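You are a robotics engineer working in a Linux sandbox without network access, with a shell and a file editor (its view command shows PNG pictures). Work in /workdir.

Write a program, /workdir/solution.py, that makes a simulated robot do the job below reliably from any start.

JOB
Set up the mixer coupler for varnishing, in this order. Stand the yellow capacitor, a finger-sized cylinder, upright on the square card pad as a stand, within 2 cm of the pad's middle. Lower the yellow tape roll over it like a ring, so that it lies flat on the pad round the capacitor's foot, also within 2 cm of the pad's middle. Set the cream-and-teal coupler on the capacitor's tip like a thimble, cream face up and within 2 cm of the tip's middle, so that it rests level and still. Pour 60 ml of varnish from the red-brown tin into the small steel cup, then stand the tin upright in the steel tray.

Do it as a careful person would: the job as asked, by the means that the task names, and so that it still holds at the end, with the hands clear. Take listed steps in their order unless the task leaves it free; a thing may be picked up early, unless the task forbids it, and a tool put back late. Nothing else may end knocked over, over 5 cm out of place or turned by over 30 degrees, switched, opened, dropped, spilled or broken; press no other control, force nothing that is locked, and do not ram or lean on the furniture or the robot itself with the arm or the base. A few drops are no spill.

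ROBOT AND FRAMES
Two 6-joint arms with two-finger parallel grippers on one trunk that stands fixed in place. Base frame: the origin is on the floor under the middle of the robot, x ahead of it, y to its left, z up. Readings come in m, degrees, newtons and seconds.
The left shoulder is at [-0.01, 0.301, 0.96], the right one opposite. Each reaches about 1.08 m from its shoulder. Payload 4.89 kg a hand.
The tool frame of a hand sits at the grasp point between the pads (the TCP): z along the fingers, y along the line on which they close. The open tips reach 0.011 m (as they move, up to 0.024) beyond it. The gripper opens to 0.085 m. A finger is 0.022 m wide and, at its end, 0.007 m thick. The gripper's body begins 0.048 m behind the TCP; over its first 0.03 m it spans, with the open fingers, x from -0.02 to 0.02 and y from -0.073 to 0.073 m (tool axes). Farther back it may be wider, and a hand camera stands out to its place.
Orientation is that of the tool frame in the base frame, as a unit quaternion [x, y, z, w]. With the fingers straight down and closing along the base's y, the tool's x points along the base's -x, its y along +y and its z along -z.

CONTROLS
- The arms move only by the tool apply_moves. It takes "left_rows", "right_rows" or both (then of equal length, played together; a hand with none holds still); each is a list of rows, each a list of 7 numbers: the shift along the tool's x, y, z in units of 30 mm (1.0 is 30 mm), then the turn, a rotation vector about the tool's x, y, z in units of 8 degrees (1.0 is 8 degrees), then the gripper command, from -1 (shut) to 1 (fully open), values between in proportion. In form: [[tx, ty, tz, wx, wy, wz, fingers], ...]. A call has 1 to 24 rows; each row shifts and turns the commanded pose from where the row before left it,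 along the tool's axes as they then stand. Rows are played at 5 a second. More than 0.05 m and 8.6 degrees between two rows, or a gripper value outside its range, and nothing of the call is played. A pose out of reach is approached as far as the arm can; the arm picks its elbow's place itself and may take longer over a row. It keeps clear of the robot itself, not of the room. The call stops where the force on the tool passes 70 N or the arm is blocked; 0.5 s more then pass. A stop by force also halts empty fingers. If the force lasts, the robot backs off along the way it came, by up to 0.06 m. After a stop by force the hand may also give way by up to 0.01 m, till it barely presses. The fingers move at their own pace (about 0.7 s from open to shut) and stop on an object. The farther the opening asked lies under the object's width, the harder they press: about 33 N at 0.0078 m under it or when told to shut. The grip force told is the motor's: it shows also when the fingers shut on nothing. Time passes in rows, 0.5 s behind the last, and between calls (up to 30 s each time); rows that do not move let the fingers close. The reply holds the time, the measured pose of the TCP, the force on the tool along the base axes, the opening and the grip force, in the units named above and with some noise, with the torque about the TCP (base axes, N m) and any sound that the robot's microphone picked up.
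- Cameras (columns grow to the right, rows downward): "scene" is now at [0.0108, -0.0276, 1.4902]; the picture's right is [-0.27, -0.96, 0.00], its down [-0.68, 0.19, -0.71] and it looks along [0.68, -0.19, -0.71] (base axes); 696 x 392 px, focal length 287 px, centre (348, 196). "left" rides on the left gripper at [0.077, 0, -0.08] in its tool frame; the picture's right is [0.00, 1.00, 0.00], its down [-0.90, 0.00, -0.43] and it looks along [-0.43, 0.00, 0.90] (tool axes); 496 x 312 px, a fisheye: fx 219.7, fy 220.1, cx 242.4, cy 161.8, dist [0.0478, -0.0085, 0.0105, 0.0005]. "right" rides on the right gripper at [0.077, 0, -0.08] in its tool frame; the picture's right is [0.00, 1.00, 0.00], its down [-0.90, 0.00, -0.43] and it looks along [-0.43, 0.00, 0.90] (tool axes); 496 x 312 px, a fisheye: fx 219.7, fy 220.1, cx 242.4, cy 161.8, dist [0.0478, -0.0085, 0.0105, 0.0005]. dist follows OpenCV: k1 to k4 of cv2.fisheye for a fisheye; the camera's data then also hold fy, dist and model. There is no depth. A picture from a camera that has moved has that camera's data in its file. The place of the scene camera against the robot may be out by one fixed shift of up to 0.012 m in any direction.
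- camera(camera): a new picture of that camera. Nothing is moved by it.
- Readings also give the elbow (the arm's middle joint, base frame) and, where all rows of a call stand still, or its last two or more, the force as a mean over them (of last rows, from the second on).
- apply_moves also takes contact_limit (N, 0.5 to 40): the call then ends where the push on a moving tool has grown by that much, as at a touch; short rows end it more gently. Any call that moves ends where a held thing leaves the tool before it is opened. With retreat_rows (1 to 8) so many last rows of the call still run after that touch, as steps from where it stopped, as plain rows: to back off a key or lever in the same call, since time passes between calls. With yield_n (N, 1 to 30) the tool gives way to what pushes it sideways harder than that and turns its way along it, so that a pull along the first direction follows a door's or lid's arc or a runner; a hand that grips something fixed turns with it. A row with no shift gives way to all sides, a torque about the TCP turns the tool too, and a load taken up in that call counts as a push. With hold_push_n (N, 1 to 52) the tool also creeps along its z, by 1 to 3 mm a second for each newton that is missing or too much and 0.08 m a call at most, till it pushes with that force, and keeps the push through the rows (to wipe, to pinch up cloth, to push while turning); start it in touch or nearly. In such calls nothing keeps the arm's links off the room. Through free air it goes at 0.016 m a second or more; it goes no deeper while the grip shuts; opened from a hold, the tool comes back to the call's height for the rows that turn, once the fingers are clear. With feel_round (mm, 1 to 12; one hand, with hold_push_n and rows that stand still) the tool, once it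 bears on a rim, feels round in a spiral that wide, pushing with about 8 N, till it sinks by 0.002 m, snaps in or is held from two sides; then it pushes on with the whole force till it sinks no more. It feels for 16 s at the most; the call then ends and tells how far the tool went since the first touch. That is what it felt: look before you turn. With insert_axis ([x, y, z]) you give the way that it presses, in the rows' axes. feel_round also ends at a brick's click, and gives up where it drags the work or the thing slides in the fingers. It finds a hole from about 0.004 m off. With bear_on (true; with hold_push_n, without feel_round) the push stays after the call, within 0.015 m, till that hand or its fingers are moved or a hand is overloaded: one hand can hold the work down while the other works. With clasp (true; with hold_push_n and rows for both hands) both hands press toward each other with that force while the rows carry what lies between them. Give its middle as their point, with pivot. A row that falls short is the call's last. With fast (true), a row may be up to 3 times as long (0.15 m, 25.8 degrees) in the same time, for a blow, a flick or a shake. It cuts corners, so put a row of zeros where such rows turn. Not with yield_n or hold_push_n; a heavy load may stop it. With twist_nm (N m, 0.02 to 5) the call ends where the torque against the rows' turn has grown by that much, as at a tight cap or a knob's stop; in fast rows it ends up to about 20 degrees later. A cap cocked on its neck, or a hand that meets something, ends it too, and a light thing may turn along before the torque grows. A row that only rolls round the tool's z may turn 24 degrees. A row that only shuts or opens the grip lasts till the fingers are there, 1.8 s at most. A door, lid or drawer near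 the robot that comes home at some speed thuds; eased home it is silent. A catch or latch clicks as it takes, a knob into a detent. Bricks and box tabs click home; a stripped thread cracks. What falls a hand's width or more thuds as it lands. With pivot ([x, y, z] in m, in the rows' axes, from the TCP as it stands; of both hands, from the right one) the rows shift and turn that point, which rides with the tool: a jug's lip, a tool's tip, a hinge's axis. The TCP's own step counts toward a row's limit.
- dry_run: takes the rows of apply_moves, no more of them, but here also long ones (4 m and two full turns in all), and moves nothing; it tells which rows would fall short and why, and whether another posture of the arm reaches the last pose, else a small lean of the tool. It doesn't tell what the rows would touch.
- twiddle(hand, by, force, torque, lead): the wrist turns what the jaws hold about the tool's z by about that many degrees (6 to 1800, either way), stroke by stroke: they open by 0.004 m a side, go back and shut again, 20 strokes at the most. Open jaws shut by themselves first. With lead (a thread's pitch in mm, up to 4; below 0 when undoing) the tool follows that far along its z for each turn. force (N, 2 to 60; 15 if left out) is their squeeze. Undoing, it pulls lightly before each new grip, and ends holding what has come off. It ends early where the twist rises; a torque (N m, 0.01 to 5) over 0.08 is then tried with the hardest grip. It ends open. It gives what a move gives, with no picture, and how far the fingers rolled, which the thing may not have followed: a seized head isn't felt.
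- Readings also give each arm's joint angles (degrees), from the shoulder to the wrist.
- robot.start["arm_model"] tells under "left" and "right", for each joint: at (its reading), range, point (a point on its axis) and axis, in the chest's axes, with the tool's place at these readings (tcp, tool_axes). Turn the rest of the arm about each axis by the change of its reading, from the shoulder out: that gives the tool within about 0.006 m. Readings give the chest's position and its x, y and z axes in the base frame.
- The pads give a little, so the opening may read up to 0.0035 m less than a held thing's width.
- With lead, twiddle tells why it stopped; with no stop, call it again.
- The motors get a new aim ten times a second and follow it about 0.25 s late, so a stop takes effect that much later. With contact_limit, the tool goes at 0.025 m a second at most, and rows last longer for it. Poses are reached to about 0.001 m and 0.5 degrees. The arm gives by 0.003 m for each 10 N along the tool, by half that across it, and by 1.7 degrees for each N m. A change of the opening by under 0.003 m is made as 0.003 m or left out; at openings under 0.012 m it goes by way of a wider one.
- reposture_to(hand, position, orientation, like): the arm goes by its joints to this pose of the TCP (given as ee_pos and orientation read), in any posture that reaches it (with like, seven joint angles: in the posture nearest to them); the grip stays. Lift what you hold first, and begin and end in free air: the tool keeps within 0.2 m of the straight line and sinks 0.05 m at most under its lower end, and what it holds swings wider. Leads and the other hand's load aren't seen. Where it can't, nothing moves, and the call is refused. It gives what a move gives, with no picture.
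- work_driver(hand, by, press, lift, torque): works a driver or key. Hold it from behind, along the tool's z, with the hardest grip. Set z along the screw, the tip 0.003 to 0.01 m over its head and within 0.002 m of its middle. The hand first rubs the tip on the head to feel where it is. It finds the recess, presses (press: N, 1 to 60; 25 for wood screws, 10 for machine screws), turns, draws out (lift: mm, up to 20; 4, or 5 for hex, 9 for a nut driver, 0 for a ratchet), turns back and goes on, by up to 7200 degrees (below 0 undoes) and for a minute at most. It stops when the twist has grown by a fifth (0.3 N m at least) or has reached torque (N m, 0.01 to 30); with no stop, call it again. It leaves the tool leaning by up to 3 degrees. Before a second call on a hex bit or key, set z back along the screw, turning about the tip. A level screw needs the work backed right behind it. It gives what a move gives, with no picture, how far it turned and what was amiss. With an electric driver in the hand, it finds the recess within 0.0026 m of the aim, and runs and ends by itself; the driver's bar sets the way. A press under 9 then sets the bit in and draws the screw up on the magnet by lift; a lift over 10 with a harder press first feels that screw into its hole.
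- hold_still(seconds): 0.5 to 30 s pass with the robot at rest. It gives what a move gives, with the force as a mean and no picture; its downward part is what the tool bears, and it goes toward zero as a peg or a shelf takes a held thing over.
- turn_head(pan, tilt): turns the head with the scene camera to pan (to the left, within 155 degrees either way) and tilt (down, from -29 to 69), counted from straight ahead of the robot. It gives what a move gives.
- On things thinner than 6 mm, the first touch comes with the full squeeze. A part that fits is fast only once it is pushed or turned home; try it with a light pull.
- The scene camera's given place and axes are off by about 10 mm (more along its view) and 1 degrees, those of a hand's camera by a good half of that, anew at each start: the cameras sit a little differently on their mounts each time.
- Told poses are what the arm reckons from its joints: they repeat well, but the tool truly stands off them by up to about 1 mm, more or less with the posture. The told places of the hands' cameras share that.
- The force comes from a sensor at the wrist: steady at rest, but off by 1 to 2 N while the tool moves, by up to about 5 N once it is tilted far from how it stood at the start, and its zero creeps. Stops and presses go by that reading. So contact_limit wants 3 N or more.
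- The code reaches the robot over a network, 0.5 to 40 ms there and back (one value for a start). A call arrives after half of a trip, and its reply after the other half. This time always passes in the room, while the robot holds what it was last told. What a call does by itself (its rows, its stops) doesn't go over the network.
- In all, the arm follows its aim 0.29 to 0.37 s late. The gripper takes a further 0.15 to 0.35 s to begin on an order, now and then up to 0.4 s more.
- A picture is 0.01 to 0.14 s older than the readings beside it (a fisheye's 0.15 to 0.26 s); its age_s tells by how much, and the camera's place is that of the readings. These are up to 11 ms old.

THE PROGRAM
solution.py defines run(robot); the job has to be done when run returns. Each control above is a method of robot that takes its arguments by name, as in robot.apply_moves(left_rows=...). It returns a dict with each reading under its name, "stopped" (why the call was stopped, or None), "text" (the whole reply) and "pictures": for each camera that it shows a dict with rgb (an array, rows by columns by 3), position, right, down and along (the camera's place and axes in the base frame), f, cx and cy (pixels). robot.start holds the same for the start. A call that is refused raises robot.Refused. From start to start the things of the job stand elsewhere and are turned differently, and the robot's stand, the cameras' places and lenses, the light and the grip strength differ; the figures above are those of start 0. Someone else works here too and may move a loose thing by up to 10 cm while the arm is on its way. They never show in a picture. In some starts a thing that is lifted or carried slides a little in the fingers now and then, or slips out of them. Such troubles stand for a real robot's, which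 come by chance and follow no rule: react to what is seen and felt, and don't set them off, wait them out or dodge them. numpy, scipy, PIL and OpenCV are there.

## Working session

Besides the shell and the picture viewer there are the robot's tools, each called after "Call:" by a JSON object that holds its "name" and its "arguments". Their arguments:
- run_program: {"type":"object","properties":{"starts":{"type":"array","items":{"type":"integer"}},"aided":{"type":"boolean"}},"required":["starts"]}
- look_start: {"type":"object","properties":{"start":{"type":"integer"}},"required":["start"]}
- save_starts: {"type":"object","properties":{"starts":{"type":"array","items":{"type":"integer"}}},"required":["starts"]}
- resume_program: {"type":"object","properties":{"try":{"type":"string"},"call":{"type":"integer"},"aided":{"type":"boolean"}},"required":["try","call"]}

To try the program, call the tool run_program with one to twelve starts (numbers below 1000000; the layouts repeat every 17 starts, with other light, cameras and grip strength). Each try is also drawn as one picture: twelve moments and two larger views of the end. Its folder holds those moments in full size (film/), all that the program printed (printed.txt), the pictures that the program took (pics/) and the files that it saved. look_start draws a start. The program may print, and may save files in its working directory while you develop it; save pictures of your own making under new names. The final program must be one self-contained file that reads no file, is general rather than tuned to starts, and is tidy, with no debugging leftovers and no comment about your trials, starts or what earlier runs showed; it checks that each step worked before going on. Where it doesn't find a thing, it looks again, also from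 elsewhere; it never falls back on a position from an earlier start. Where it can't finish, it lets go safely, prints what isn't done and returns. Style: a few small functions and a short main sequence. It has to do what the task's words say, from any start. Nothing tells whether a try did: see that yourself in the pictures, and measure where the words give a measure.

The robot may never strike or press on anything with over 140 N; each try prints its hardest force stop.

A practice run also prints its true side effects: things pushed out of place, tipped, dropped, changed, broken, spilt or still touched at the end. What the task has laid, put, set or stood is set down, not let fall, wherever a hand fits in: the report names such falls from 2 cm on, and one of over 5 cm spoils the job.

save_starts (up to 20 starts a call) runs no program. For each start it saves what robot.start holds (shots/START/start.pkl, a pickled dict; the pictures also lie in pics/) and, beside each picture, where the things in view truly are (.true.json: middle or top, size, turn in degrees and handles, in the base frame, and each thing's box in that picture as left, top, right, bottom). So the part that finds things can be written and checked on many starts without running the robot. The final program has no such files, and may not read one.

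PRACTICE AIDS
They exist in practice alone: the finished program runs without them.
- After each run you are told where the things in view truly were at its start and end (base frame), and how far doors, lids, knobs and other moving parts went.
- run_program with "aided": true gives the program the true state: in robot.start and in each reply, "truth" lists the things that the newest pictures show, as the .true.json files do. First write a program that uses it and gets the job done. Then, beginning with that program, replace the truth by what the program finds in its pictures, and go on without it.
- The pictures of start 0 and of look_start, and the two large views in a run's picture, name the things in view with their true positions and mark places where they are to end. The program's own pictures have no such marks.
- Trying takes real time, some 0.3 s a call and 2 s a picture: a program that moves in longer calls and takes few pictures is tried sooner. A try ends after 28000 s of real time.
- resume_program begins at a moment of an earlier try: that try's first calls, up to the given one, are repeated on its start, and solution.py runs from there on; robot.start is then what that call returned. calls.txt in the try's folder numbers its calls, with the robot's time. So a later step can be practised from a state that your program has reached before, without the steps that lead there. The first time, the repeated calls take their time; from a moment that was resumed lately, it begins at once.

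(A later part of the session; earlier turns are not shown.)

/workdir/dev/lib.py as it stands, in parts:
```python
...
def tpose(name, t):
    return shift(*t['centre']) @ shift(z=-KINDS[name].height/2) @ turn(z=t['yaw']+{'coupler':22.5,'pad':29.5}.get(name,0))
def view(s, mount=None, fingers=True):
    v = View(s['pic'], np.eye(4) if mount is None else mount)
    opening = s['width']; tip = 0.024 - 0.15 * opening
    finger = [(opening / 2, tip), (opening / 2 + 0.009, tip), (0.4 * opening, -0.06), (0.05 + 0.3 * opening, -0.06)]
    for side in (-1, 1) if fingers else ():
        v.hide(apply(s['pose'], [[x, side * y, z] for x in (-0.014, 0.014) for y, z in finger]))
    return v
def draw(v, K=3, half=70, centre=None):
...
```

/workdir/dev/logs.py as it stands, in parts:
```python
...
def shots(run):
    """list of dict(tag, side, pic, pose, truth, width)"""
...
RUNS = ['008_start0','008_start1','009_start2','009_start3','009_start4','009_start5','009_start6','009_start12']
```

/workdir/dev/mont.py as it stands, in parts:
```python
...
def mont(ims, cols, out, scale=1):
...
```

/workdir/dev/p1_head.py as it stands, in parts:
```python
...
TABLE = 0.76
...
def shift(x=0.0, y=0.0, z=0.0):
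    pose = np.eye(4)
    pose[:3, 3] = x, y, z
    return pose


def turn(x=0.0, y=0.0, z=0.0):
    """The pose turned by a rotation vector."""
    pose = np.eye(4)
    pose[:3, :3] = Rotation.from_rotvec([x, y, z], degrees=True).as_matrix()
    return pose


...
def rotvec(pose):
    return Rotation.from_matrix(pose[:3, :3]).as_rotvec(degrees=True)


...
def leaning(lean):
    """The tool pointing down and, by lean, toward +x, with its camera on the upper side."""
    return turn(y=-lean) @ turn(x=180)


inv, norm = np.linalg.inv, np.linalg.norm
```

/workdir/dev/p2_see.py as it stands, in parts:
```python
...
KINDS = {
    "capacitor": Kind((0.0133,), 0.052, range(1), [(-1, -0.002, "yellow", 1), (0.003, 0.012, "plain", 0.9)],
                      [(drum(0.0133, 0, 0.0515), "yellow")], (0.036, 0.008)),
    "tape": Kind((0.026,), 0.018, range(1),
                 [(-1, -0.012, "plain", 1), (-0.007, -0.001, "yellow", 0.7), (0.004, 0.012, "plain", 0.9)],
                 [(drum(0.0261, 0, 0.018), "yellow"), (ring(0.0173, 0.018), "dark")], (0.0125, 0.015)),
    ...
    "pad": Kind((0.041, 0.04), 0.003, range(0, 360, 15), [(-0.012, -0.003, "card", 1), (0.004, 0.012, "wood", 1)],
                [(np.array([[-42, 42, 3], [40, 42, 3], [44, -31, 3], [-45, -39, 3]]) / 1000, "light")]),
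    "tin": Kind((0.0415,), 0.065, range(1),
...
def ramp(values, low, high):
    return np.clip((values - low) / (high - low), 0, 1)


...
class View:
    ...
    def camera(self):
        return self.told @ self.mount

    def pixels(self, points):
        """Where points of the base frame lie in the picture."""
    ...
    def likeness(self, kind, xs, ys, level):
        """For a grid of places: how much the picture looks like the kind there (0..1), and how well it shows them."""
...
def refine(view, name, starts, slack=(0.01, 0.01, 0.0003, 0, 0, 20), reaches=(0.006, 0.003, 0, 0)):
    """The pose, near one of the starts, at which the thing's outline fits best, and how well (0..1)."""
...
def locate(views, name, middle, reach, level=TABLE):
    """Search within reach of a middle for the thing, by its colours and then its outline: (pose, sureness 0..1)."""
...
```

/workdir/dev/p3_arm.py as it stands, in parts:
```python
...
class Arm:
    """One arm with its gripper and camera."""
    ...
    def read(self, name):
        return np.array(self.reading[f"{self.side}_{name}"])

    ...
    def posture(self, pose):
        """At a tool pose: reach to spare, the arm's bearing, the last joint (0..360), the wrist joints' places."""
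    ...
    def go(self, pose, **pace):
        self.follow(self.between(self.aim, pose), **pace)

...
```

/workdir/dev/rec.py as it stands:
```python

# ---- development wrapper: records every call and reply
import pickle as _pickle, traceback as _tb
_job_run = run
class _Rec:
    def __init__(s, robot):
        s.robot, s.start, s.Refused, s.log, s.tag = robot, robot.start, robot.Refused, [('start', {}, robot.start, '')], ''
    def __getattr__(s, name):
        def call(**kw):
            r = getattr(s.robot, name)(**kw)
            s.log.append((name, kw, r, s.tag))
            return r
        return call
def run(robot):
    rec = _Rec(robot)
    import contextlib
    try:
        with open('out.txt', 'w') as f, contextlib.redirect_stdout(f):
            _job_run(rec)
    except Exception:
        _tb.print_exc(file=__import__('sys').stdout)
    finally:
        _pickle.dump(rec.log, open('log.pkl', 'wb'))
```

```bash
cd /workdir/dev; for f in lib.py logs.py mont.py t_cal.py t_loc.py t_hand.py t_pool.py t_pool5.py t_cup.py t_search.py; do echo "=== $f"; cat $f; done; ls ../runs; ls ../runs/009_start2 | head -30
```

```text
=== lib.py
import sys, pickle, os, time
src = ''.join(open('/workdir/dev/'+f).read() for f in ('p1_head.py','p2_see.py'))
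src = src.replace("    return scaled * slack, float(np.mean(trust", "    fit.last = marks, misses(scaled), trust\n    return scaled * slack, float(np.mean(trust")
exec(src, globals())
from logs import *
from mont import mont
def tpose(name, t):
    return shift(*t['centre']) @ shift(z=-KINDS[name].height/2) @ turn(z=t['yaw']+{'coupler':22.5,'pad':29.5}.get(name,0))
def view(s, mount=None, fingers=True):
    v = View(s['pic'], np.eye(4) if mount is None else mount)
    opening = s['width']; tip = 0.024 - 0.15 * opening
    finger = [(opening / 2, tip), (opening / 2 + 0.009, tip), (0.4 * opening, -0.06), (0.05 + 0.3 * opening, -0.06)]
    for side in (-1, 1) if fingers else ():
        v.hide(apply(s['pose'], [[x, side * y, z] for x in (-0.014, 0.014) for y, z in finger]))
    return v
def draw(v, K=3, half=70, centre=None):
    marks, miss, trust = fit.last
    im = cv2.resize(v.picture['rgb'], None, fx=K, fy=K, interpolation=cv2.INTER_CUBIC)
    k = 0; allp = []
    for vv, part, P, N, F, C in marks:
        for n, f in zip(N, F):
            if vv is v:
                q = f + n*miss[k]; allp.append(q)
                cv2.circle(im, tuple(np.int32((q+.5)*K)), 1, (0,0,255), -1)
                cv2.circle(im, tuple(np.int32((f+.5)*K)), 1, (0,255,0) if trust[k]>.5 and abs(miss[k])<1 else (255,0,0), -1)
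            k += 1
    c = np.int32((np.mean(allp,0) if centre is None else np.array(centre))*K)
    im = cv2.copyMakeBorder(im, half*K, half*K, half*K, half*K, cv2.BORDER_CONSTANT)
    c = np.clip(c, 0, [496*K, 312*K])
    return im[c[1]:c[1]+2*half*K, c[0]:c[0]+2*half*K].copy()
MOUNTS = pickle.load(open('/workdir/dev/mounts.pkl','rb'))
def cview(run, s, **k): return view(s, MOUNTS[run, s['side']], **k)
def tagged(S, tag): return [s for s in S if s['tag']==tag]
def nominal(s, held):
    lean = 45 if held=='tin' else np.degrees(np.arccos(-s['pose'][2,2]))
    return shift(z=KINDS[held].hold[1]) @ inv(leaning(lean)) @ shift(z=-KINDS[held].hold[0])
=== logs.py
import pickle, glob, numpy as np
from scipy.spatial.transform import Rotation
KEYS = {'capacitor':'fan capacitor','tape':'tape roll','coupler':'mixer coupler','pad':'card pad','tin':'varnish tin','cup':'oil cup','tray':'parts tray'}
def shots(run):
    """list of dict(tag, side, pic, pose, truth, width)"""
    log = pickle.load(open(f'/workdir/runs/{run}/log.pkl','rb'))
    out = []; last = log[0][2]
    for name, kw, r, tag in log:
        if name == 'camera':
            side = kw['camera']
            d = dict(tag=tag, side=side, pic=r['pictures'][side], truth={n: t for t in r.get('truth', []) for n, k in KEYS.items() if k in t['name']}, time=last['time'])
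            if side != 'scene':
                P = np.eye(4); P[:3,3] = last[f'{side}_ee_pos']; P[:3,:3] = Rotation.from_quat(last[f'{side}_orientation']).as_matrix()
                d['pose'] = P; d['width'] = last[f'{side}_gripper_width']
            out.append(d)
        elif 'left_ee_pos' in r: last = r
    return log[0][2], out
RUNS = ['008_start0','008_start1','009_start2','009_start3','009_start4','009_start5','009_start6','009_start12']
=== mont.py
import sys, numpy as np
from PIL import Image
def mont(ims, cols, out, scale=1):
    ims=[np.array(i) for i in ims]
    h=max(i.shape[0] for i in ims); w=max(i.shape[1] for i in ims)
    rows=(len(ims)+cols-1)//cols
    M=np.zeros((rows*h,cols*w,3),np.uint8)
    for k,i in enumerate(ims):
        if i.ndim==2: i=np.dstack([i]*3)
        M[k//cols*h:k//cols*h+i.shape[0],k%cols*w:k%cols*w+i.shape[1]]=i[...,:3]
    im=Image.fromarray(M)
    if scale!=1: im=im.resize((int(im.width*scale),int(im.height*scale)),Image.LANCZOS)
    im.save(out)
=== t_cal.py
from lib import *
import time, pickle
def calibrate(views, name, pose):
    parts = KINDS[name].edges
    marks = []
    for v in views:
        p0, sc, _ = search([v], name, pose[:2,3], (.025,.025))
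        p1, sh = max((refine(v, name, p0@turn(z=a), reaches=(.006,.003,0)) for a in KINDS[name].turns), key=lambda r:r[1])
        marks.append((v, p1, sh))
    # coarse: mount from the centres
    mid = KINDS[name].height*UP
    px = [v.pixels(apply(p, mid)) for v,p,sh in marks]
    slack = np.array([.007]*3+[1]*3+[.02,.02])
    def miss(x):
        x_ = x*slack
        for v in views: v.mount = nudged(np.eye(4), x_[:6])
        return np.append(np.concatenate([v.pixels(apply(shift(x_[6],x_[7])@pose, mid))-q for v,q in zip(views,px)]), .3*x)
    r = least_squares(miss, np.zeros(8), loss='soft_l1'); x0 = r.x*slack
    pose = shift(x0[6],x0[7])@pose
    def place(x):
        for v in views: v.mount = nudged(np.eye(4), x0[:6]+x[:6])
        return placed(KINDS[name], nudged(pose, [x[6],x[7],x[9],0,0,x[8]]))
    x, sh = fit(views, place, [.005]*3+[1]*3+[.01,.01,20*(len(KINDS[name].turns)>1),.002], reaches=(.003,0,0))
    place(x); p = nudged(pose, [x[6],x[7],x[9],0,0,x[8]])
    return x0[:6]+x[:6], p, sh, np.round([m[2] for m in marks],2), np.abs(r.fun[:-8]).max(), np.sqrt(np.mean(np.minimum(fit.last[1]**2,1)))
if __name__ == '__main__':
  M = {}
  for run in RUNS:
    st,S = shots(run)
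    for side in ('left','right'):
        C = [s for s in S if s['tag'].startswith('calib') and s['side']==side]
        if not C: continue
        name = C[0]['tag'].split()[1]; C += [s for s in S if s['tag'] in ('hover '+name,'behind '+name)]; p = tpose(name, C[0]['truth'][name]); t0=time.time()
        m, q, sh, shs, cm, rms = calibrate([view(s) for s in C], name, p)
        M[run,side] = nudged(np.eye(4), m)
        print(run, side, name, len(C), np.round(m[:3]*1000,1), np.round(m[3:],2), 'err', np.round((q-p)[:3,3]*1000,1), round(sh,2), shs, round(cm,2), round(rms,2), round(time.time()-t0,1))
  pickle.dump(M, open('mounts.pkl','wb'))
=== t_loc.py
from lib import *
import collections
def locate(v, n, at, reach=.03):
    p0, sc, _ = search([v], n, at[:2,3], (reach,reach), at[2,3])
    p1, sh = max((refine(v, n, p0@turn(z=a), reaches=(6,3,2)) for a in KINDS[n].turns), key=lambda r:r[1])
    return p0, p1, sc, sh
CASES = [('hover capacitor','capacitor'),('around capacitor','capacitor'),('near capacitor','pad'),('over capacitor','pad'),('placed capacitor','capacitor'),('placed capacitor','pad'),
 ('hover tape','tape'),('around tape','tape'),('near tape','capacitor'),('placed tape','tape'),('placed tape','capacitor'),('hover coupler','coupler'),('around coupler','coupler'),('near coupler','capacitor'),('placed coupler','coupler'),
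 ('hover tin','tin'),('behind tin','tin'),('around tin','tin'),('pour35 tin','cup'),('cupend','cup'),('near tin','tray'),('placed tin','tin')]
R = collections.defaultdict(list)
for run in RUNS:
    st,S = shots(run)
    for tag,n in CASES:
        for s in tagged(S,tag)[:1]:
            if n not in s['truth']: continue
            t = s['truth'][n]; p = tpose(n,t); v = cview(run,s)
            held = tag.split()[-1]
            if tag.split()[0] in ('near','over','pour35') and held in s['truth']:
                h = s['pose'] @ shift(z=KINDS[held].hold[1]) @ inv(leaning(45 if held=='tin' else np.degrees(np.arccos(-s['pose'][2,2])))) @ shift(z=-KINDS[held].hold[0])
                v.hide(h, drum(KINDS[held].half[0]+.003, 0, KINDS[held].height))
            p0, q, sc, sh = locate(v, n, p)
            e = np.round((q-p)[:3,3]*1000,1)
            R[tag,n].append(f'{e[0]:4.1f},{e[1]:4.1f} {1000*norm((p0-p)[:2,3]):2.0f} {sc:.2f} {sh:.2f}')
for k in CASES: print(f'{k[0]:17s}{k[1]:10s}', ' | '.join(R[k]))
=== t_hand.py
from lib import *
import collections
R = collections.defaultdict(list)
for run in RUNS:
    st,S = shots(run)
    for n in ('capacitor','tape','coupler'):
        for w in ('gripped','lifted','near','over'):
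            for s in tagged(S, w+' '+n)[:1]:
                if s['width'] < .02: continue
                v = cview(run,s); v.clear[:] = 1
                p = s['pose'] @ nominal(s,n); top = shift(z=KINDS[n].height)
                q, sh = refine(v, n, p, slack=(.004,.001,.004,.5,5,2), reaches=(.008,.004,.002,0,0))
                mid = KINDS[n].height/2*UP; t = s['truth'][n]
                d = apply(inv(p), apply(q, mid)) - mid; e = apply(inv(p), t['centre']) - mid
                R[n,w].append('%3.0f%3.0f%3.0f%3.0f/%3.0f%3.0f%3.0f%2d %.2f' % (*d*1000, rotvec(inv(p)@q)[1], *e*1000, t['tilt'], sh))
for k in R: print(f'{k[0][:4]} {k[1]:7s}', ' |'.join(R[k]))
=== t_pool.py
from lib import *
import sys
G = dict(R=.0415, F=.002, tone='wet')
def pool(tin, level):
    up = tin[2,:3]; P = ring(G['R'], 0); slope = up[:2]/max(norm(up[:2]), 1e-6)
    z = (level - P[:,:2]@up[:2])/up[2]
    P[:,:2] -= np.maximum(-z,0)[:,None]*up[2]/max(norm(up[:2]),1e-6)*slope
    P[:,2] = G['F'] + np.clip(z, 0, .065-G['F'])
    return apply(tin, P)
DISC = np.vstack([ring(np.sqrt(a), 0, 60, 137.5*i)[:,:2] for i,a in enumerate((np.arange(60)+.5)/60)])
def volume(tin, level):
    up = tin[2,:3]
    return 1e6*np.pi*G['R']**2*np.clip((level - G['R']*DISC@up[:2])/up[2], 0, None).mean()
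from scipy.optimize import brentq
def level_of(tin, ml): return brentq(lambda l: volume(tin,l)-ml, -.05, .1)
def gauge(v, tin, ml, slack=(.003,.001,.003,1,3,0), reaches=(.006,.003,.0015,0,0)):
    l0 = level_of(tin, ml); c = shift(z=.043)
    pose = lambda x: nudged(tin@c, x)@inv(c)
    x, sh = fit([v], lambda x: placed(KINDS['tin'], pose(x)) + [(pool(pose(x), l0+x[6]), G['tone'])], [*slack, .005], reaches)
    return pose(x), volume(pose(x), l0+x[6]), sh
def first(v, tin):
    return max((gauge(v, tin, ml) for ml in (30,70,110,150)), key=lambda r: r[2])
TAGS = ['gripped','lifted','cupnear','pour0','pour20','pour35','pour42','pour48','pour54','pour59','pour63','back45','back0','near']
def track(run, ims=None):
    st,S = shots(run); out=[]
    if not tagged(S,'back0 tin'): return out
    for w in TAGS:
        s = tagged(S, w+' tin')[0]; v = cview(run,s); v.clear[:] = 1; v.clear[302:] = 0
        if w == 'gripped':
            H = nominal(s,'tin'); tin, ml, sh = first(v, s['pose']@H); tin, ml, sh = gauge(v, tin, ml)
        else:
            tin = s['pose']@H; up = tin[2,:3]
            full = volume(tin, (.065-G['F'])*up[2]-G['R']*norm(up[:2])+.002)
            tin, ml, sh = gauge(v, tin, min(ml, full))
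        H = inv(s['pose'])@tin
        up = tin[2,:3]; over = level_of(tin, ml) - ((.065-G['F'])*up[2]-G['R']*norm(up[:2]))
        out.append((w, ml, sh, tilt_of(tin), s['truth']['tin']['tilt'], over, (apply(tin, .0325*UP)-s['truth']['tin']['centre'])*1000, np.sqrt(np.mean(np.minimum(fit.last[1]**2,1)))))
        if ims is not None and w in ('lifted','pour35','pour59','back45'): ims.append(draw(v,2,120,(242,200)))
    return out
if __name__ == '__main__':
    ims=[]
    for run in RUNS:
        o = track(run, ims)
        if not o: continue
        print(run); print('  ml  ', ' '.join(f'{r[1]:6.1f}' for r in o)); print('  sh  ', ' '.join(f'{r[2]:6.2f}' for r in o)); print('  tilt', ' '.join(f'{r[3]-r[4]:6.1f}' for r in o)); print('  over', ' '.join(f'{r[5]*1000:6.1f}' for r in o))
    mont(ims[:16],4,'../pics/m.png',.9)
=== t_pool5.py
from t_pool import *
import time
G.update(R=.0405, F=.0025, RF=.040)
KINDS['tin'].edges = [(drum(.0427,.06,.065), t) for t in ('blue','glint')]
def held(v, n, pose):
    return max((refine(v, n, shift(z=-d)@pose, slack=(.003,.001,.003,0,0,0), reaches=(.003,.0015,0)) for d in (0,.004,.008)), key=lambda r:r[1])
def gauge(v, tin, slack=(.003,.001,.003,1,2,0)):
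    tin, _ = held(v, 'tin', tin)
    levels = np.arange(level_of(tin,3), level_of(tin,190), .001)
    l0 = max(levels, key=lambda l: np.minimum(v.edges(pool(tin,l), G['tone'], 0)[3], .3).sum())
    pose = lambda x: nudged(tin@shift(z=.065), x)@shift(z=-.065)
    x, sh = fit([v], lambda x: placed(KINDS['tin'], pose(x)) + [(pool(pose(x), l0+x[6]), G['tone']), (apply(pose(x), ring(G['RF'],G['F'])),'glint')], [*slack, .005], (.003,.0015,0,0))
    return pose(x), volume(pose(x), l0+x[6]), sh
TAGS = ['pour35','pour42','pour48','pour54','pour59','pour63','back45']
D = {}
for run in RUNS:
    st,S = shots(run)
    if not tagged(S,'back0 tin'): continue
    D[run] = []
    for w in TAGS:
        s = tagged(S, w+' tin')[0]; v = cview(run,s); v.clear[:] = 1; v.clear[302:] = 0
        v.tones['wet3'] = -v.tones['blue']; D[run].append((s,v))
if __name__ == '__main__':
 for tone, RF in (('wet2',.0395),('wet2',.040),('wet3',.040)):
  G['tone'] = tone; G['RF'] = RF; print(tone, RF)
  for run in D:
    o=[]; t0=time.time()
    for s,v in D[run]:
        p = s['pose']@nominal(s,'tin')
        tin, ml, sh = gauge(v, p); up = tin[2,:3]
        over = level_of(tin, ml) - ((.065-G['F'])*up[2]-G['R']*norm(up[:2]))
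        marks, miss, trust = fit.last; k = len(marks[-1][2])
        o.append(f"{ml:5.1f} {tilt_of(tin)-tilt_of(p):4.1f} {over*1000:4.1f} {sh:.2f}")
    print(run[-6:], ' |'.join(o), round(float(np.median(miss[-k:][trust[-k:]>.7])),2), round((time.time()-t0)/7,2))
=== t_cup.py
from lib import *
ims=[]
for run in ['008_start0','009_start2','009_start6']:
    st,S = shots(run)
    for w in ['pour35','pour54','pour63','back45']:
        s = tagged(S, w+' tin')[0]; v = cview(run,s); c = np.int32(v.pixels(apply(tpose('cup',s['truth']['cup']), .045*UP)))
        sl = (slice(max(c[1]-60,0),c[1]+60), slice(c[0]-70,c[0]+70))
        a = np.uint8(255*(s['pic']['rgb'][sl]/255)**.6); b = np.uint8(255*ramp(v.tones['wet2'][sl],-.3,.8))
        ims.append(cv2.resize(np.vstack([a,np.dstack([b]*3)]),None,fx=2.4,fy=2.4,interpolation=cv2.INTER_CUBIC))
mont(ims,6,'../pics/m.png')
=== t_search.py
from lib import *
import time
for run in RUNS:
    st,S = shots(run)
    V = [view(s) for s in S if s['tag']=='survey']
    T = {}
    for s in S[:10]: T.update(s['truth'])
    V = [V[i] for i in (1,2,3,6,7,8)]
    line = run; t0=time.time()
    for n in KINDS:
        p, sc, (m,xs,ys) = search(V, n, (.75,0), (.35,.8))
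        c = T[n]['centre']; d = np.hypot(xs[:,None]-c[0], ys-c[1])
        near = m[d<.02].max(); far = m*(d>.025+KINDS[n].half[0]); i,j = np.unravel_index(far.argmax(), far.shape)
        line += f"\n   {n:10s} err {1000*norm(p[:2,3]-c[:2]):4.0f} true {near:.2f} false {far.max():.2f} at {xs[i]:.2f},{ys[j]:.2f}" if far.max()>.5*near or near<.45 else f' {n[:3]} {near:.2f}/{far.max():.2f}'
    print(line, round(time.time()-t0,1))
002_start0
003_start0
004_start14
005_start14
006_start14
007_start0
007_start1
008_start0
008_start1
009_start12
009_start2
009_start3
009_start4
009_start5
009_start6
calls.txt
film
film.png
log.pkl
out.txt
pics
printed.txt
solution.py
```

View /workdir/start0/pics/000_scene.png

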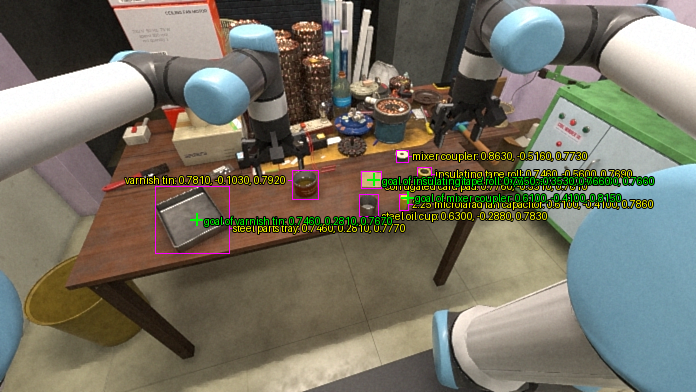

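```bash
cd /workdir/dev; python - <<'E'
s=open('p2_see.py').read()
s=s.replace("[[-42, 42, 3], [40, 42, 3], [44, -31, 3], [-45, -39, 3]]","[[-40, 41, 3], [42, 39.5, 3], [43, -33.5, 3], [-46.5, -38, 3]]")
open('p2_see.py','w').write(s)
E
cat > t_locate.py <<'E'
from lib import *
import time
for run in RUNS:
    st,S = shots(run)
    V = [view(s) for s in S if s['tag']=='survey']
    T = {}
    for s in S[:10]: T.update(s['truth'])
    V = [V[i] for i in (1,2,3,6,7,8)]
    line = run; t0=time.time()
    for n in KINDS:
        p, sc = locate(V, n, (.75,0), (.35,.8))
        t = tpose(n,T[n]); dy = (rotvec(inv(t)@p)[2]+180)%360-180
        line += f" | {n[:3]} {1000*norm((p-t)[:2,3]):3.0f} {sc:.2f}" + (f' {dy:4.0f}' if n in ('pad','tray','coupler') else '')
    print(line, round(time.time()-t0,1))
E
python t_locate.py; nproc
```

```text
008_start0 | cap   7 0.81 | tap   5 0.79 | cou   6 0.96 -142 | pad   6 0.94    1 | tin   6 0.49 | cup 1003 0.72 | tra   3 0.93  179 8.4
008_start1 | cap   5 0.82 | tap   6 0.46 | cou   7 0.66  -44 | pad   4 0.87    1 | tin   3 0.56 | cup   7 0.59 | tra   4 0.95    1 7.9
009_start2 | cap 211 0.24 | tap   6 0.55 | cou   5 0.87   45 | pad   7 0.82   -1 | tin  13 0.51 | cup  11 0.75 | tra  12 0.96  180 7.5
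009_start3 | cap 466 0.27 | tap   3 0.70 | cou   2 0.84  -46 | pad   1 0.94    0 | tin   2 0.67 | cup   5 0.79 | tra   4 0.81    0 7.9
009_start4 | cap   7 0.80 | tap   7 0.70 | cou   8 0.95 -179 | pad   7 0.75    1 | tin  12 0.70 | cup  11 0.93 | tra 338 0.58  -92 10.4
009_start5 | cap   6 0.75 | tap   6 0.67 | cou   6 0.94   90 | pad   6 0.86    0 | tin   5 0.40 | cup   4 0.76 | tra   6 0.74   -1 8.6
009_start6 | cap   7 0.90 | tap   9 0.79 | cou   6 0.97  140 | pad   6 0.94    0 | tin   4 0.59 | cup   8 0.90 | tra   9 0.97   -0 8.1
009_start12 | cap   4 0.81 | tap   2 0.39 | cou   3 0.92  -86 | pad   4 0.91    0 | tin   4 0.69 | cup   3 0.67 | tra   6 0.99  180 8.0
2
```

```bash
cd /workdir/dev; cat > t_cand.py <<'E'
from lib import *
import sys
def cands(views, name, middle, reach, level=TABLE):
    kind = KINDS[name]
    cell, rim = max(0.002, kind.half[0] / 14), norm(kind.half) + 0.025
    xs, ys = [np.arange(at - far - rim, at + far + rim, cell) for at, far in zip(middle, reach)]
    likes, weights = [], []
    for view in views:
        like, shown = view.likeness(kind, xs, ys, level)
        x, y, z = view.camera[:3, 3]
        likes.append(like)
        weights.append(ramp(shown, 0.4, 0.9) / (1 + ((xs[:, None] - x) ** 2 + (ys - y) ** 2) / (z - level) ** 2) ** 2)
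    score = np.sum(np.multiply(likes, weights), 0) / (np.sum(weights, 0) + 0.03)
    score *= (abs(xs[:, None] - middle[0]) <= reach[0]) & (abs(ys - middle[1]) <= reach[1])
    out=[]
    for _ in range(6):
        row, column = np.unravel_index(score.argmax(), score.shape)
        k = np.argmax([weight[row, column] for weight in weights]); view = views[k]
        pose, share = refine(view, name, [shift(xs[row], ys[column], level) @ turn(z=yaw) for yaw in kind.turns])
        out.append((pose, score[row,column], share, k, draw(view,2,60) if share else np.zeros((240,240,3),np.uint8), np.round([l[row,column] for l in likes],2), np.round([l[row,column] for l in weights],2)))
        score *= np.hypot(xs[:, None] - xs[row], ys - ys[column]) > kind.half[0] + 0.01
    return out
ims=[]
for run,n in [('008_start0','cup'),('009_start2','capacitor'),('009_start3','capacitor'),('009_start4','tray')]:
    st,S = shots(run)
    V = [view(s) for s in S if s['tag']=='survey']; V = [V[i] for i in (1,2,3,6,7,8)]
    T = {}
    for s in S[:10]: T.update(s['truth'])
    print(run, n, T[n]['centre'])
    for p,sc,sh,k,im,l,w in cands(V,n,(.75,0),(.35,.8)):
        print('   ', np.round(p[:2,3],3), round(float(sc),2), round(sh,2), k, l, w); ims.append(im)
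mont(ims,6,'../pics/m.png')
E
python t_cand.py
```

```text
008_start0 cup [0.63, -0.288, 0.783]
    [0.539 0.711] 0.88 0.76 2 [0.   0.   0.98 0.   0.   0.  ] [0.   0.   0.26 0.   0.   0.  ]
    [ 0.624 -0.286] 0.8 0.6 4 [0.55 0.   0.   0.88 0.84 0.79] [0.25 0.   0.   0.73 0.98 0.59]
    [0.522 0.457] 0.68 0.63 0 [0.75 0.   0.   0.   0.   0.  ] [0.3 0.  0.  0.  0.  0. ]
    [ 0.847 -0.507] 0.64 0.52 5 [0.21 0.   0.   0.4  0.75 0.71] [0.07 0.   0.   0.21 0.46 0.68]
    [0.537 0.609] 0.53 0.44 1 [0.   0.58 0.   0.   0.   0.  ] [0.   0.33 0.   0.   0.   0.  ]
    [ 1.036 -0.132] 0.53 0.55 3 [0.   0.25 0.33 0.7  0.68 0.59] [0.   0.11 0.05 0.26 0.06 0.04]
009_start2 capacitor [0.934, -0.253, 0.786]
    [0.962 0.373] 0.45 0.22 1 [0.   0.5  0.61 0.   0.   0.  ] [0.   0.38 0.35 0.1  0.05 0.  ]
    [ 0.983 -0.021] 0.44 0.26 3 [0.45 0.31 0.14 0.67 0.   0.2 ] [0.29 0.06 0.09 0.3  0.   0.1 ]
    [ 0.95 -0.03] 0.44 0.29 3 [0.5  0.28 0.24 0.62 0.44 0.32] [0.21 0.21 0.09 0.38 0.2  0.12]
    [ 0.972 -0.095] 0.42 0.27 3 [0.   0.58 0.28 0.4  0.   0.46] [0.   0.16 0.07 0.4  0.   0.16]
    [0.969 0.345] 0.4 0.21 1 [0.   0.65 0.11 0.   0.   0.  ] [0.   0.39 0.06 0.11 0.06 0.  ]
    [ 0.994 -0.05 ] 0.38 0.39 3 [0.03 0.05 0.02 0.66 0.   0.48] [0.   0.17 0.08 0.31 0.   0.11]
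009_start3 capacitor [0.742, -0.223, 0.786]
    [1.096 0.09 ] 0.53 0.29 0 [0.76 0.   0.   0.   0.   0.  ] [0.19 0.   0.   0.   0.   0.05]
    [ 0.99  -0.005] 0.44 0.41 0 [0.35 0.   0.21 0.7  0.   0.36] [0.29 0.   0.1  0.29 0.   0.09]
    [0.984 0.033] 0.44 0.31 0 [0.53 0.   0.06 0.52 0.61 0.23] [0.31 0.   0.11 0.27 0.12 0.09]
    [0.95  0.052] 0.43 0.28 0 [0.68 0.47 0.15 0.   0.3  0.2 ] [0.39 0.02 0.13 0.   0.19 0.09]
    [ 1.098 -0.204] 0.41 0.25 4 [0.   0.   0.   0.39 0.73 0.  ] [0.   0.07 0.04 0.18 0.2  0.  ]
    [ 1.102 -0.519] 0.39 0.44 5 [0.   0.   0.   0.   0.   0.52] [0.04 0.   0.   0.   0.   0.21]
009_start4 tray [0.676, 0.627, 0.777]
    [0.667 0.628] 0.64 0.66 2 [0.5  0.32 0.82 0.   0.   0.  ] [0.09 0.36 0.83 0.   0.   0.  ]
    [ 0.513 -0.41 ] 0.53 0.63 3 [0.   0.   0.   0.69 0.52 0.28] [0.  0.  0.  0.1 0.  0. ]
    [ 0.512 -0.184] 0.52 0.64 0 [0.7  0.   0.   0.54 0.41 0.23] [0.09 0.   0.   0.   0.   0.  ]
    [0.508 0.334] 0.47 0.84 0 [0.59 0.48 0.7  0.03 0.   0.  ] [0.11 0.   0.   0.   0.   0.  ]
    [ 0.514 -0.543] 0.45 0.66 4 [0.   0.   0.   0.41 0.55 0.28] [0.   0.   0.   0.   0.13 0.  ]
    [0.509 0.177] 0.44 0.78 3 [0.56 0.65 0.78 0.57 0.   0.  ] [0.  0.  0.  0.1 0.  0. ]
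```

View /workdir/pics/m.png

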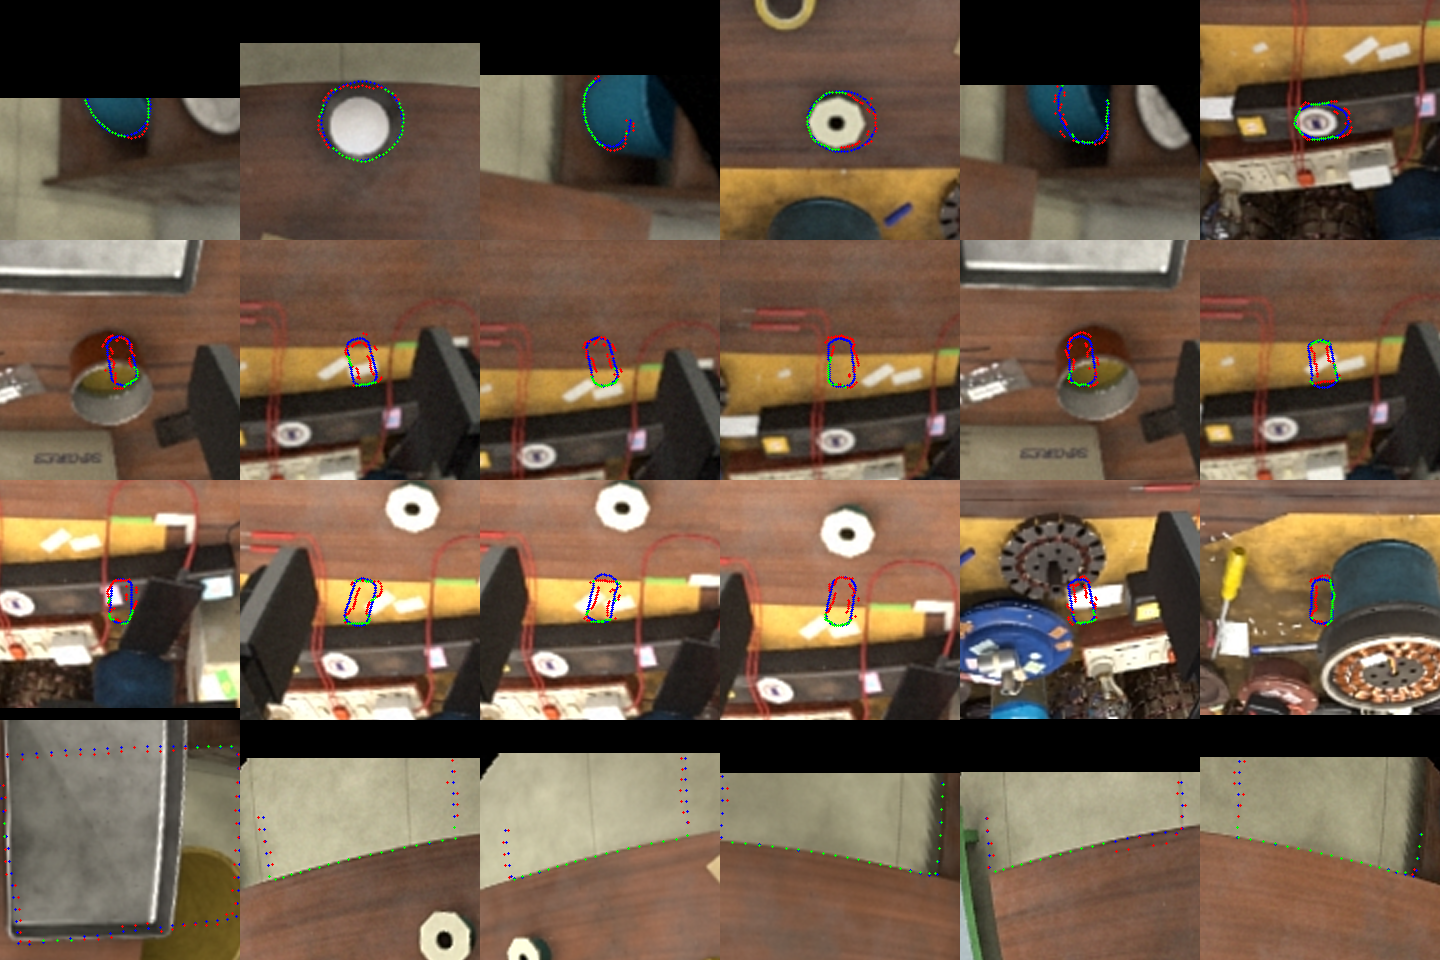

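```bash
cd /workdir/dev; cat > t_c2.py <<'E'
from lib import *
ims=[]
for run in ['009_start2','009_start3','009_start6']:
    st,S = shots(run)
    V = [view(s) for s in S if s['tag']=='survey']; V = [V[i] for i in (1,2,3,6,7,8)]
    T = {}
    for s in S[:10]: T.update(s['truth'])
    c = np.array(T['capacitor']['centre'])
    row=[];row2=[]
    for v in V:
        p = np.int32(v.pixels(c)); 
        def crop(a):
            a = cv2.copyMakeBorder(a,400,400,400,400,cv2.BORDER_CONSTANT)
            return cv2.resize(a[p[1]+370:p[1]+430,p[0]+370:p[0]+430],None,fx=4,fy=4,interpolation=cv2.INTER_CUBIC)
        row.append(crop(v.picture['rgb'])); row2.append(crop(np.uint8(np.dstack([v.colours['yellow'],v.colours['yellow'],1-v.clear])*255)))
    ims+=row+row2
mont(ims,6,'../pics/m.png')
E
python t_c2.py
```

```text
(no output)
```

View /workdir/pics/m.png

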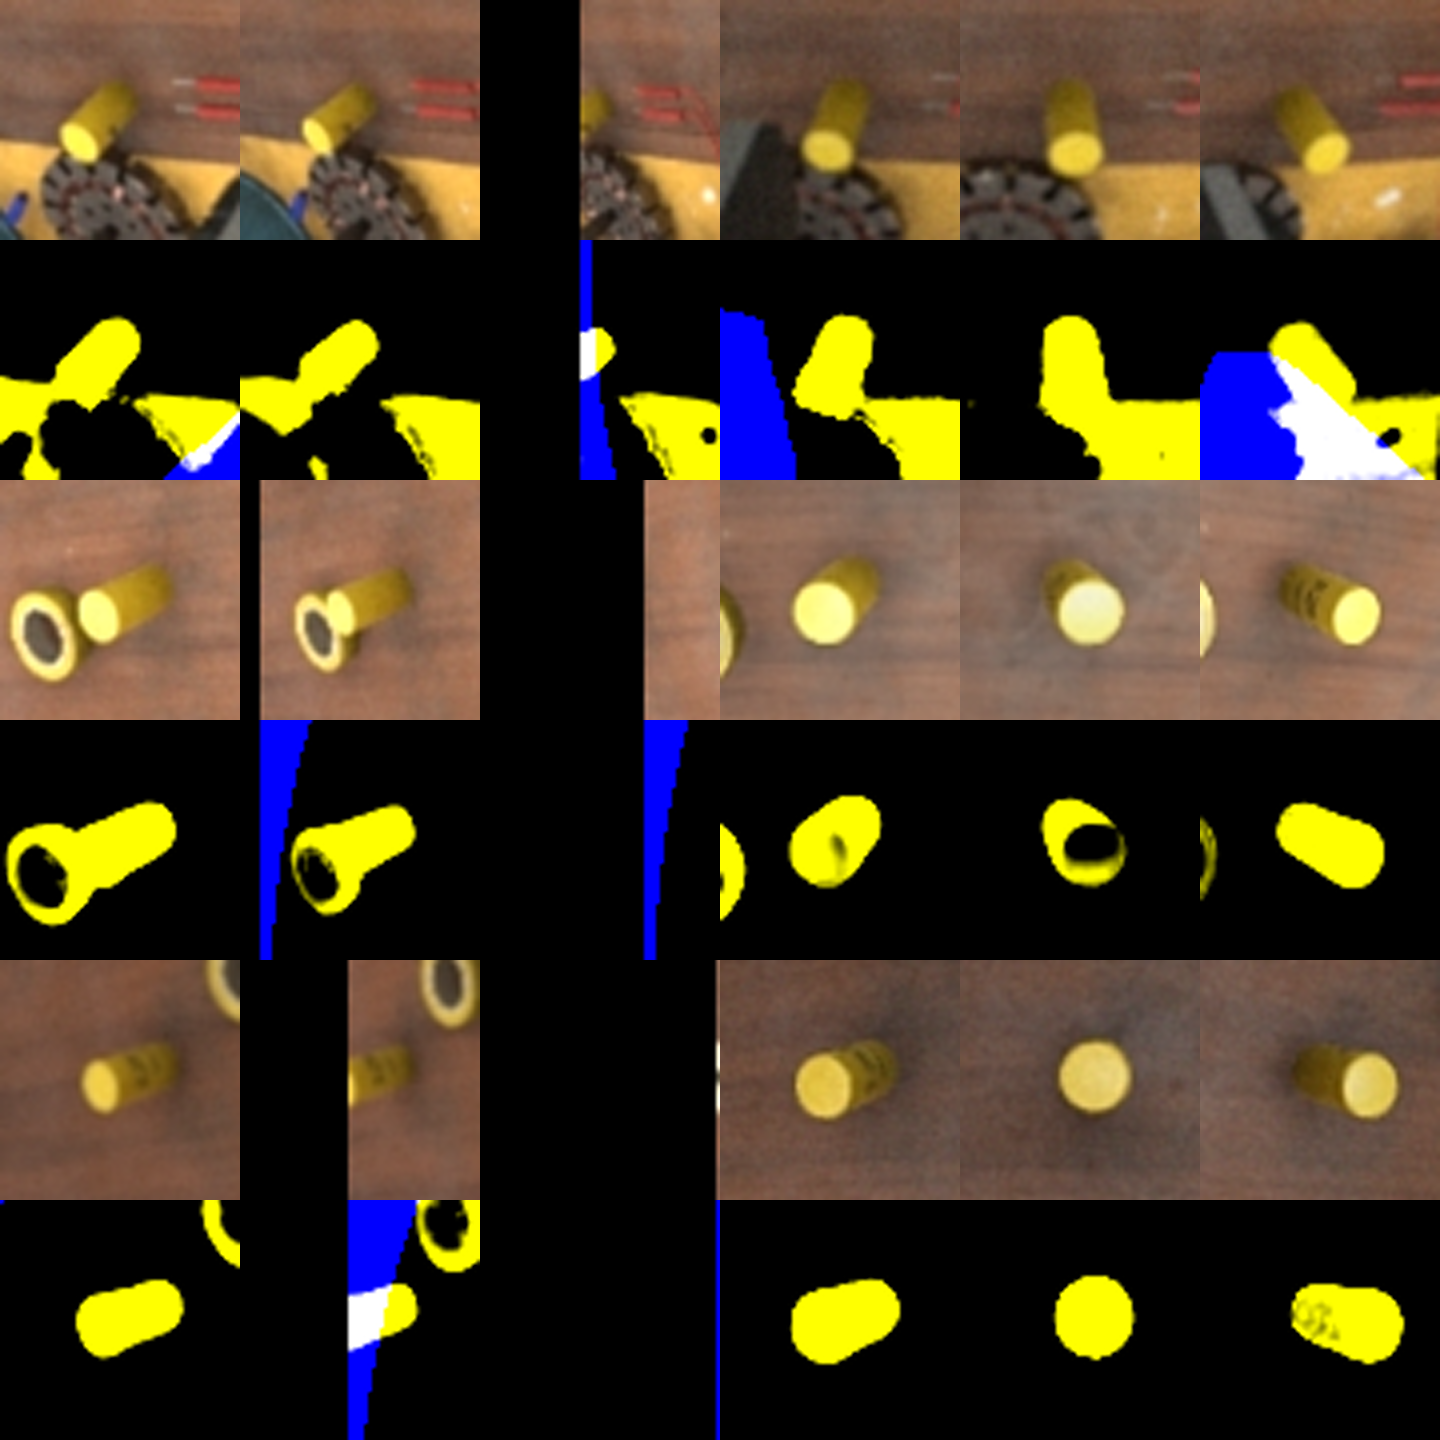

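```bash
cd /workdir/dev; cat > e6.py <<'E'

def run(robot):
    arms = [Arm(robot, side, robot.start) for side in ('left','right')]
    def park(arm): arm.go(shift(.48, .55*np.sign(arm.base[1]), 1.1) @ turn(z=180) @ leaning(0))
    park(arms[1])
    for arm in arms:
        sign = np.sign(arm.base[1])
        for x, y, z in [(.62,0,1.08),(.73,.15,1.08),(.64,.3,1.08),(.74,.45,1.08),(.62,.6,1.08)]:
            pose = shift(x, sign*y, z) @ turn(z=180) @ leaning(0)
            print(arm.side, x, y, np.round(arm.posture(pose)[:3],3))
            arm.go(pose); robot.tag = 'survey'; robot.camera(camera=arm.side)
        park(arm)
E
cat p1_head.py p3_arm.py e6.py rec.py > ../solution.py
```

```text
(no output)
```

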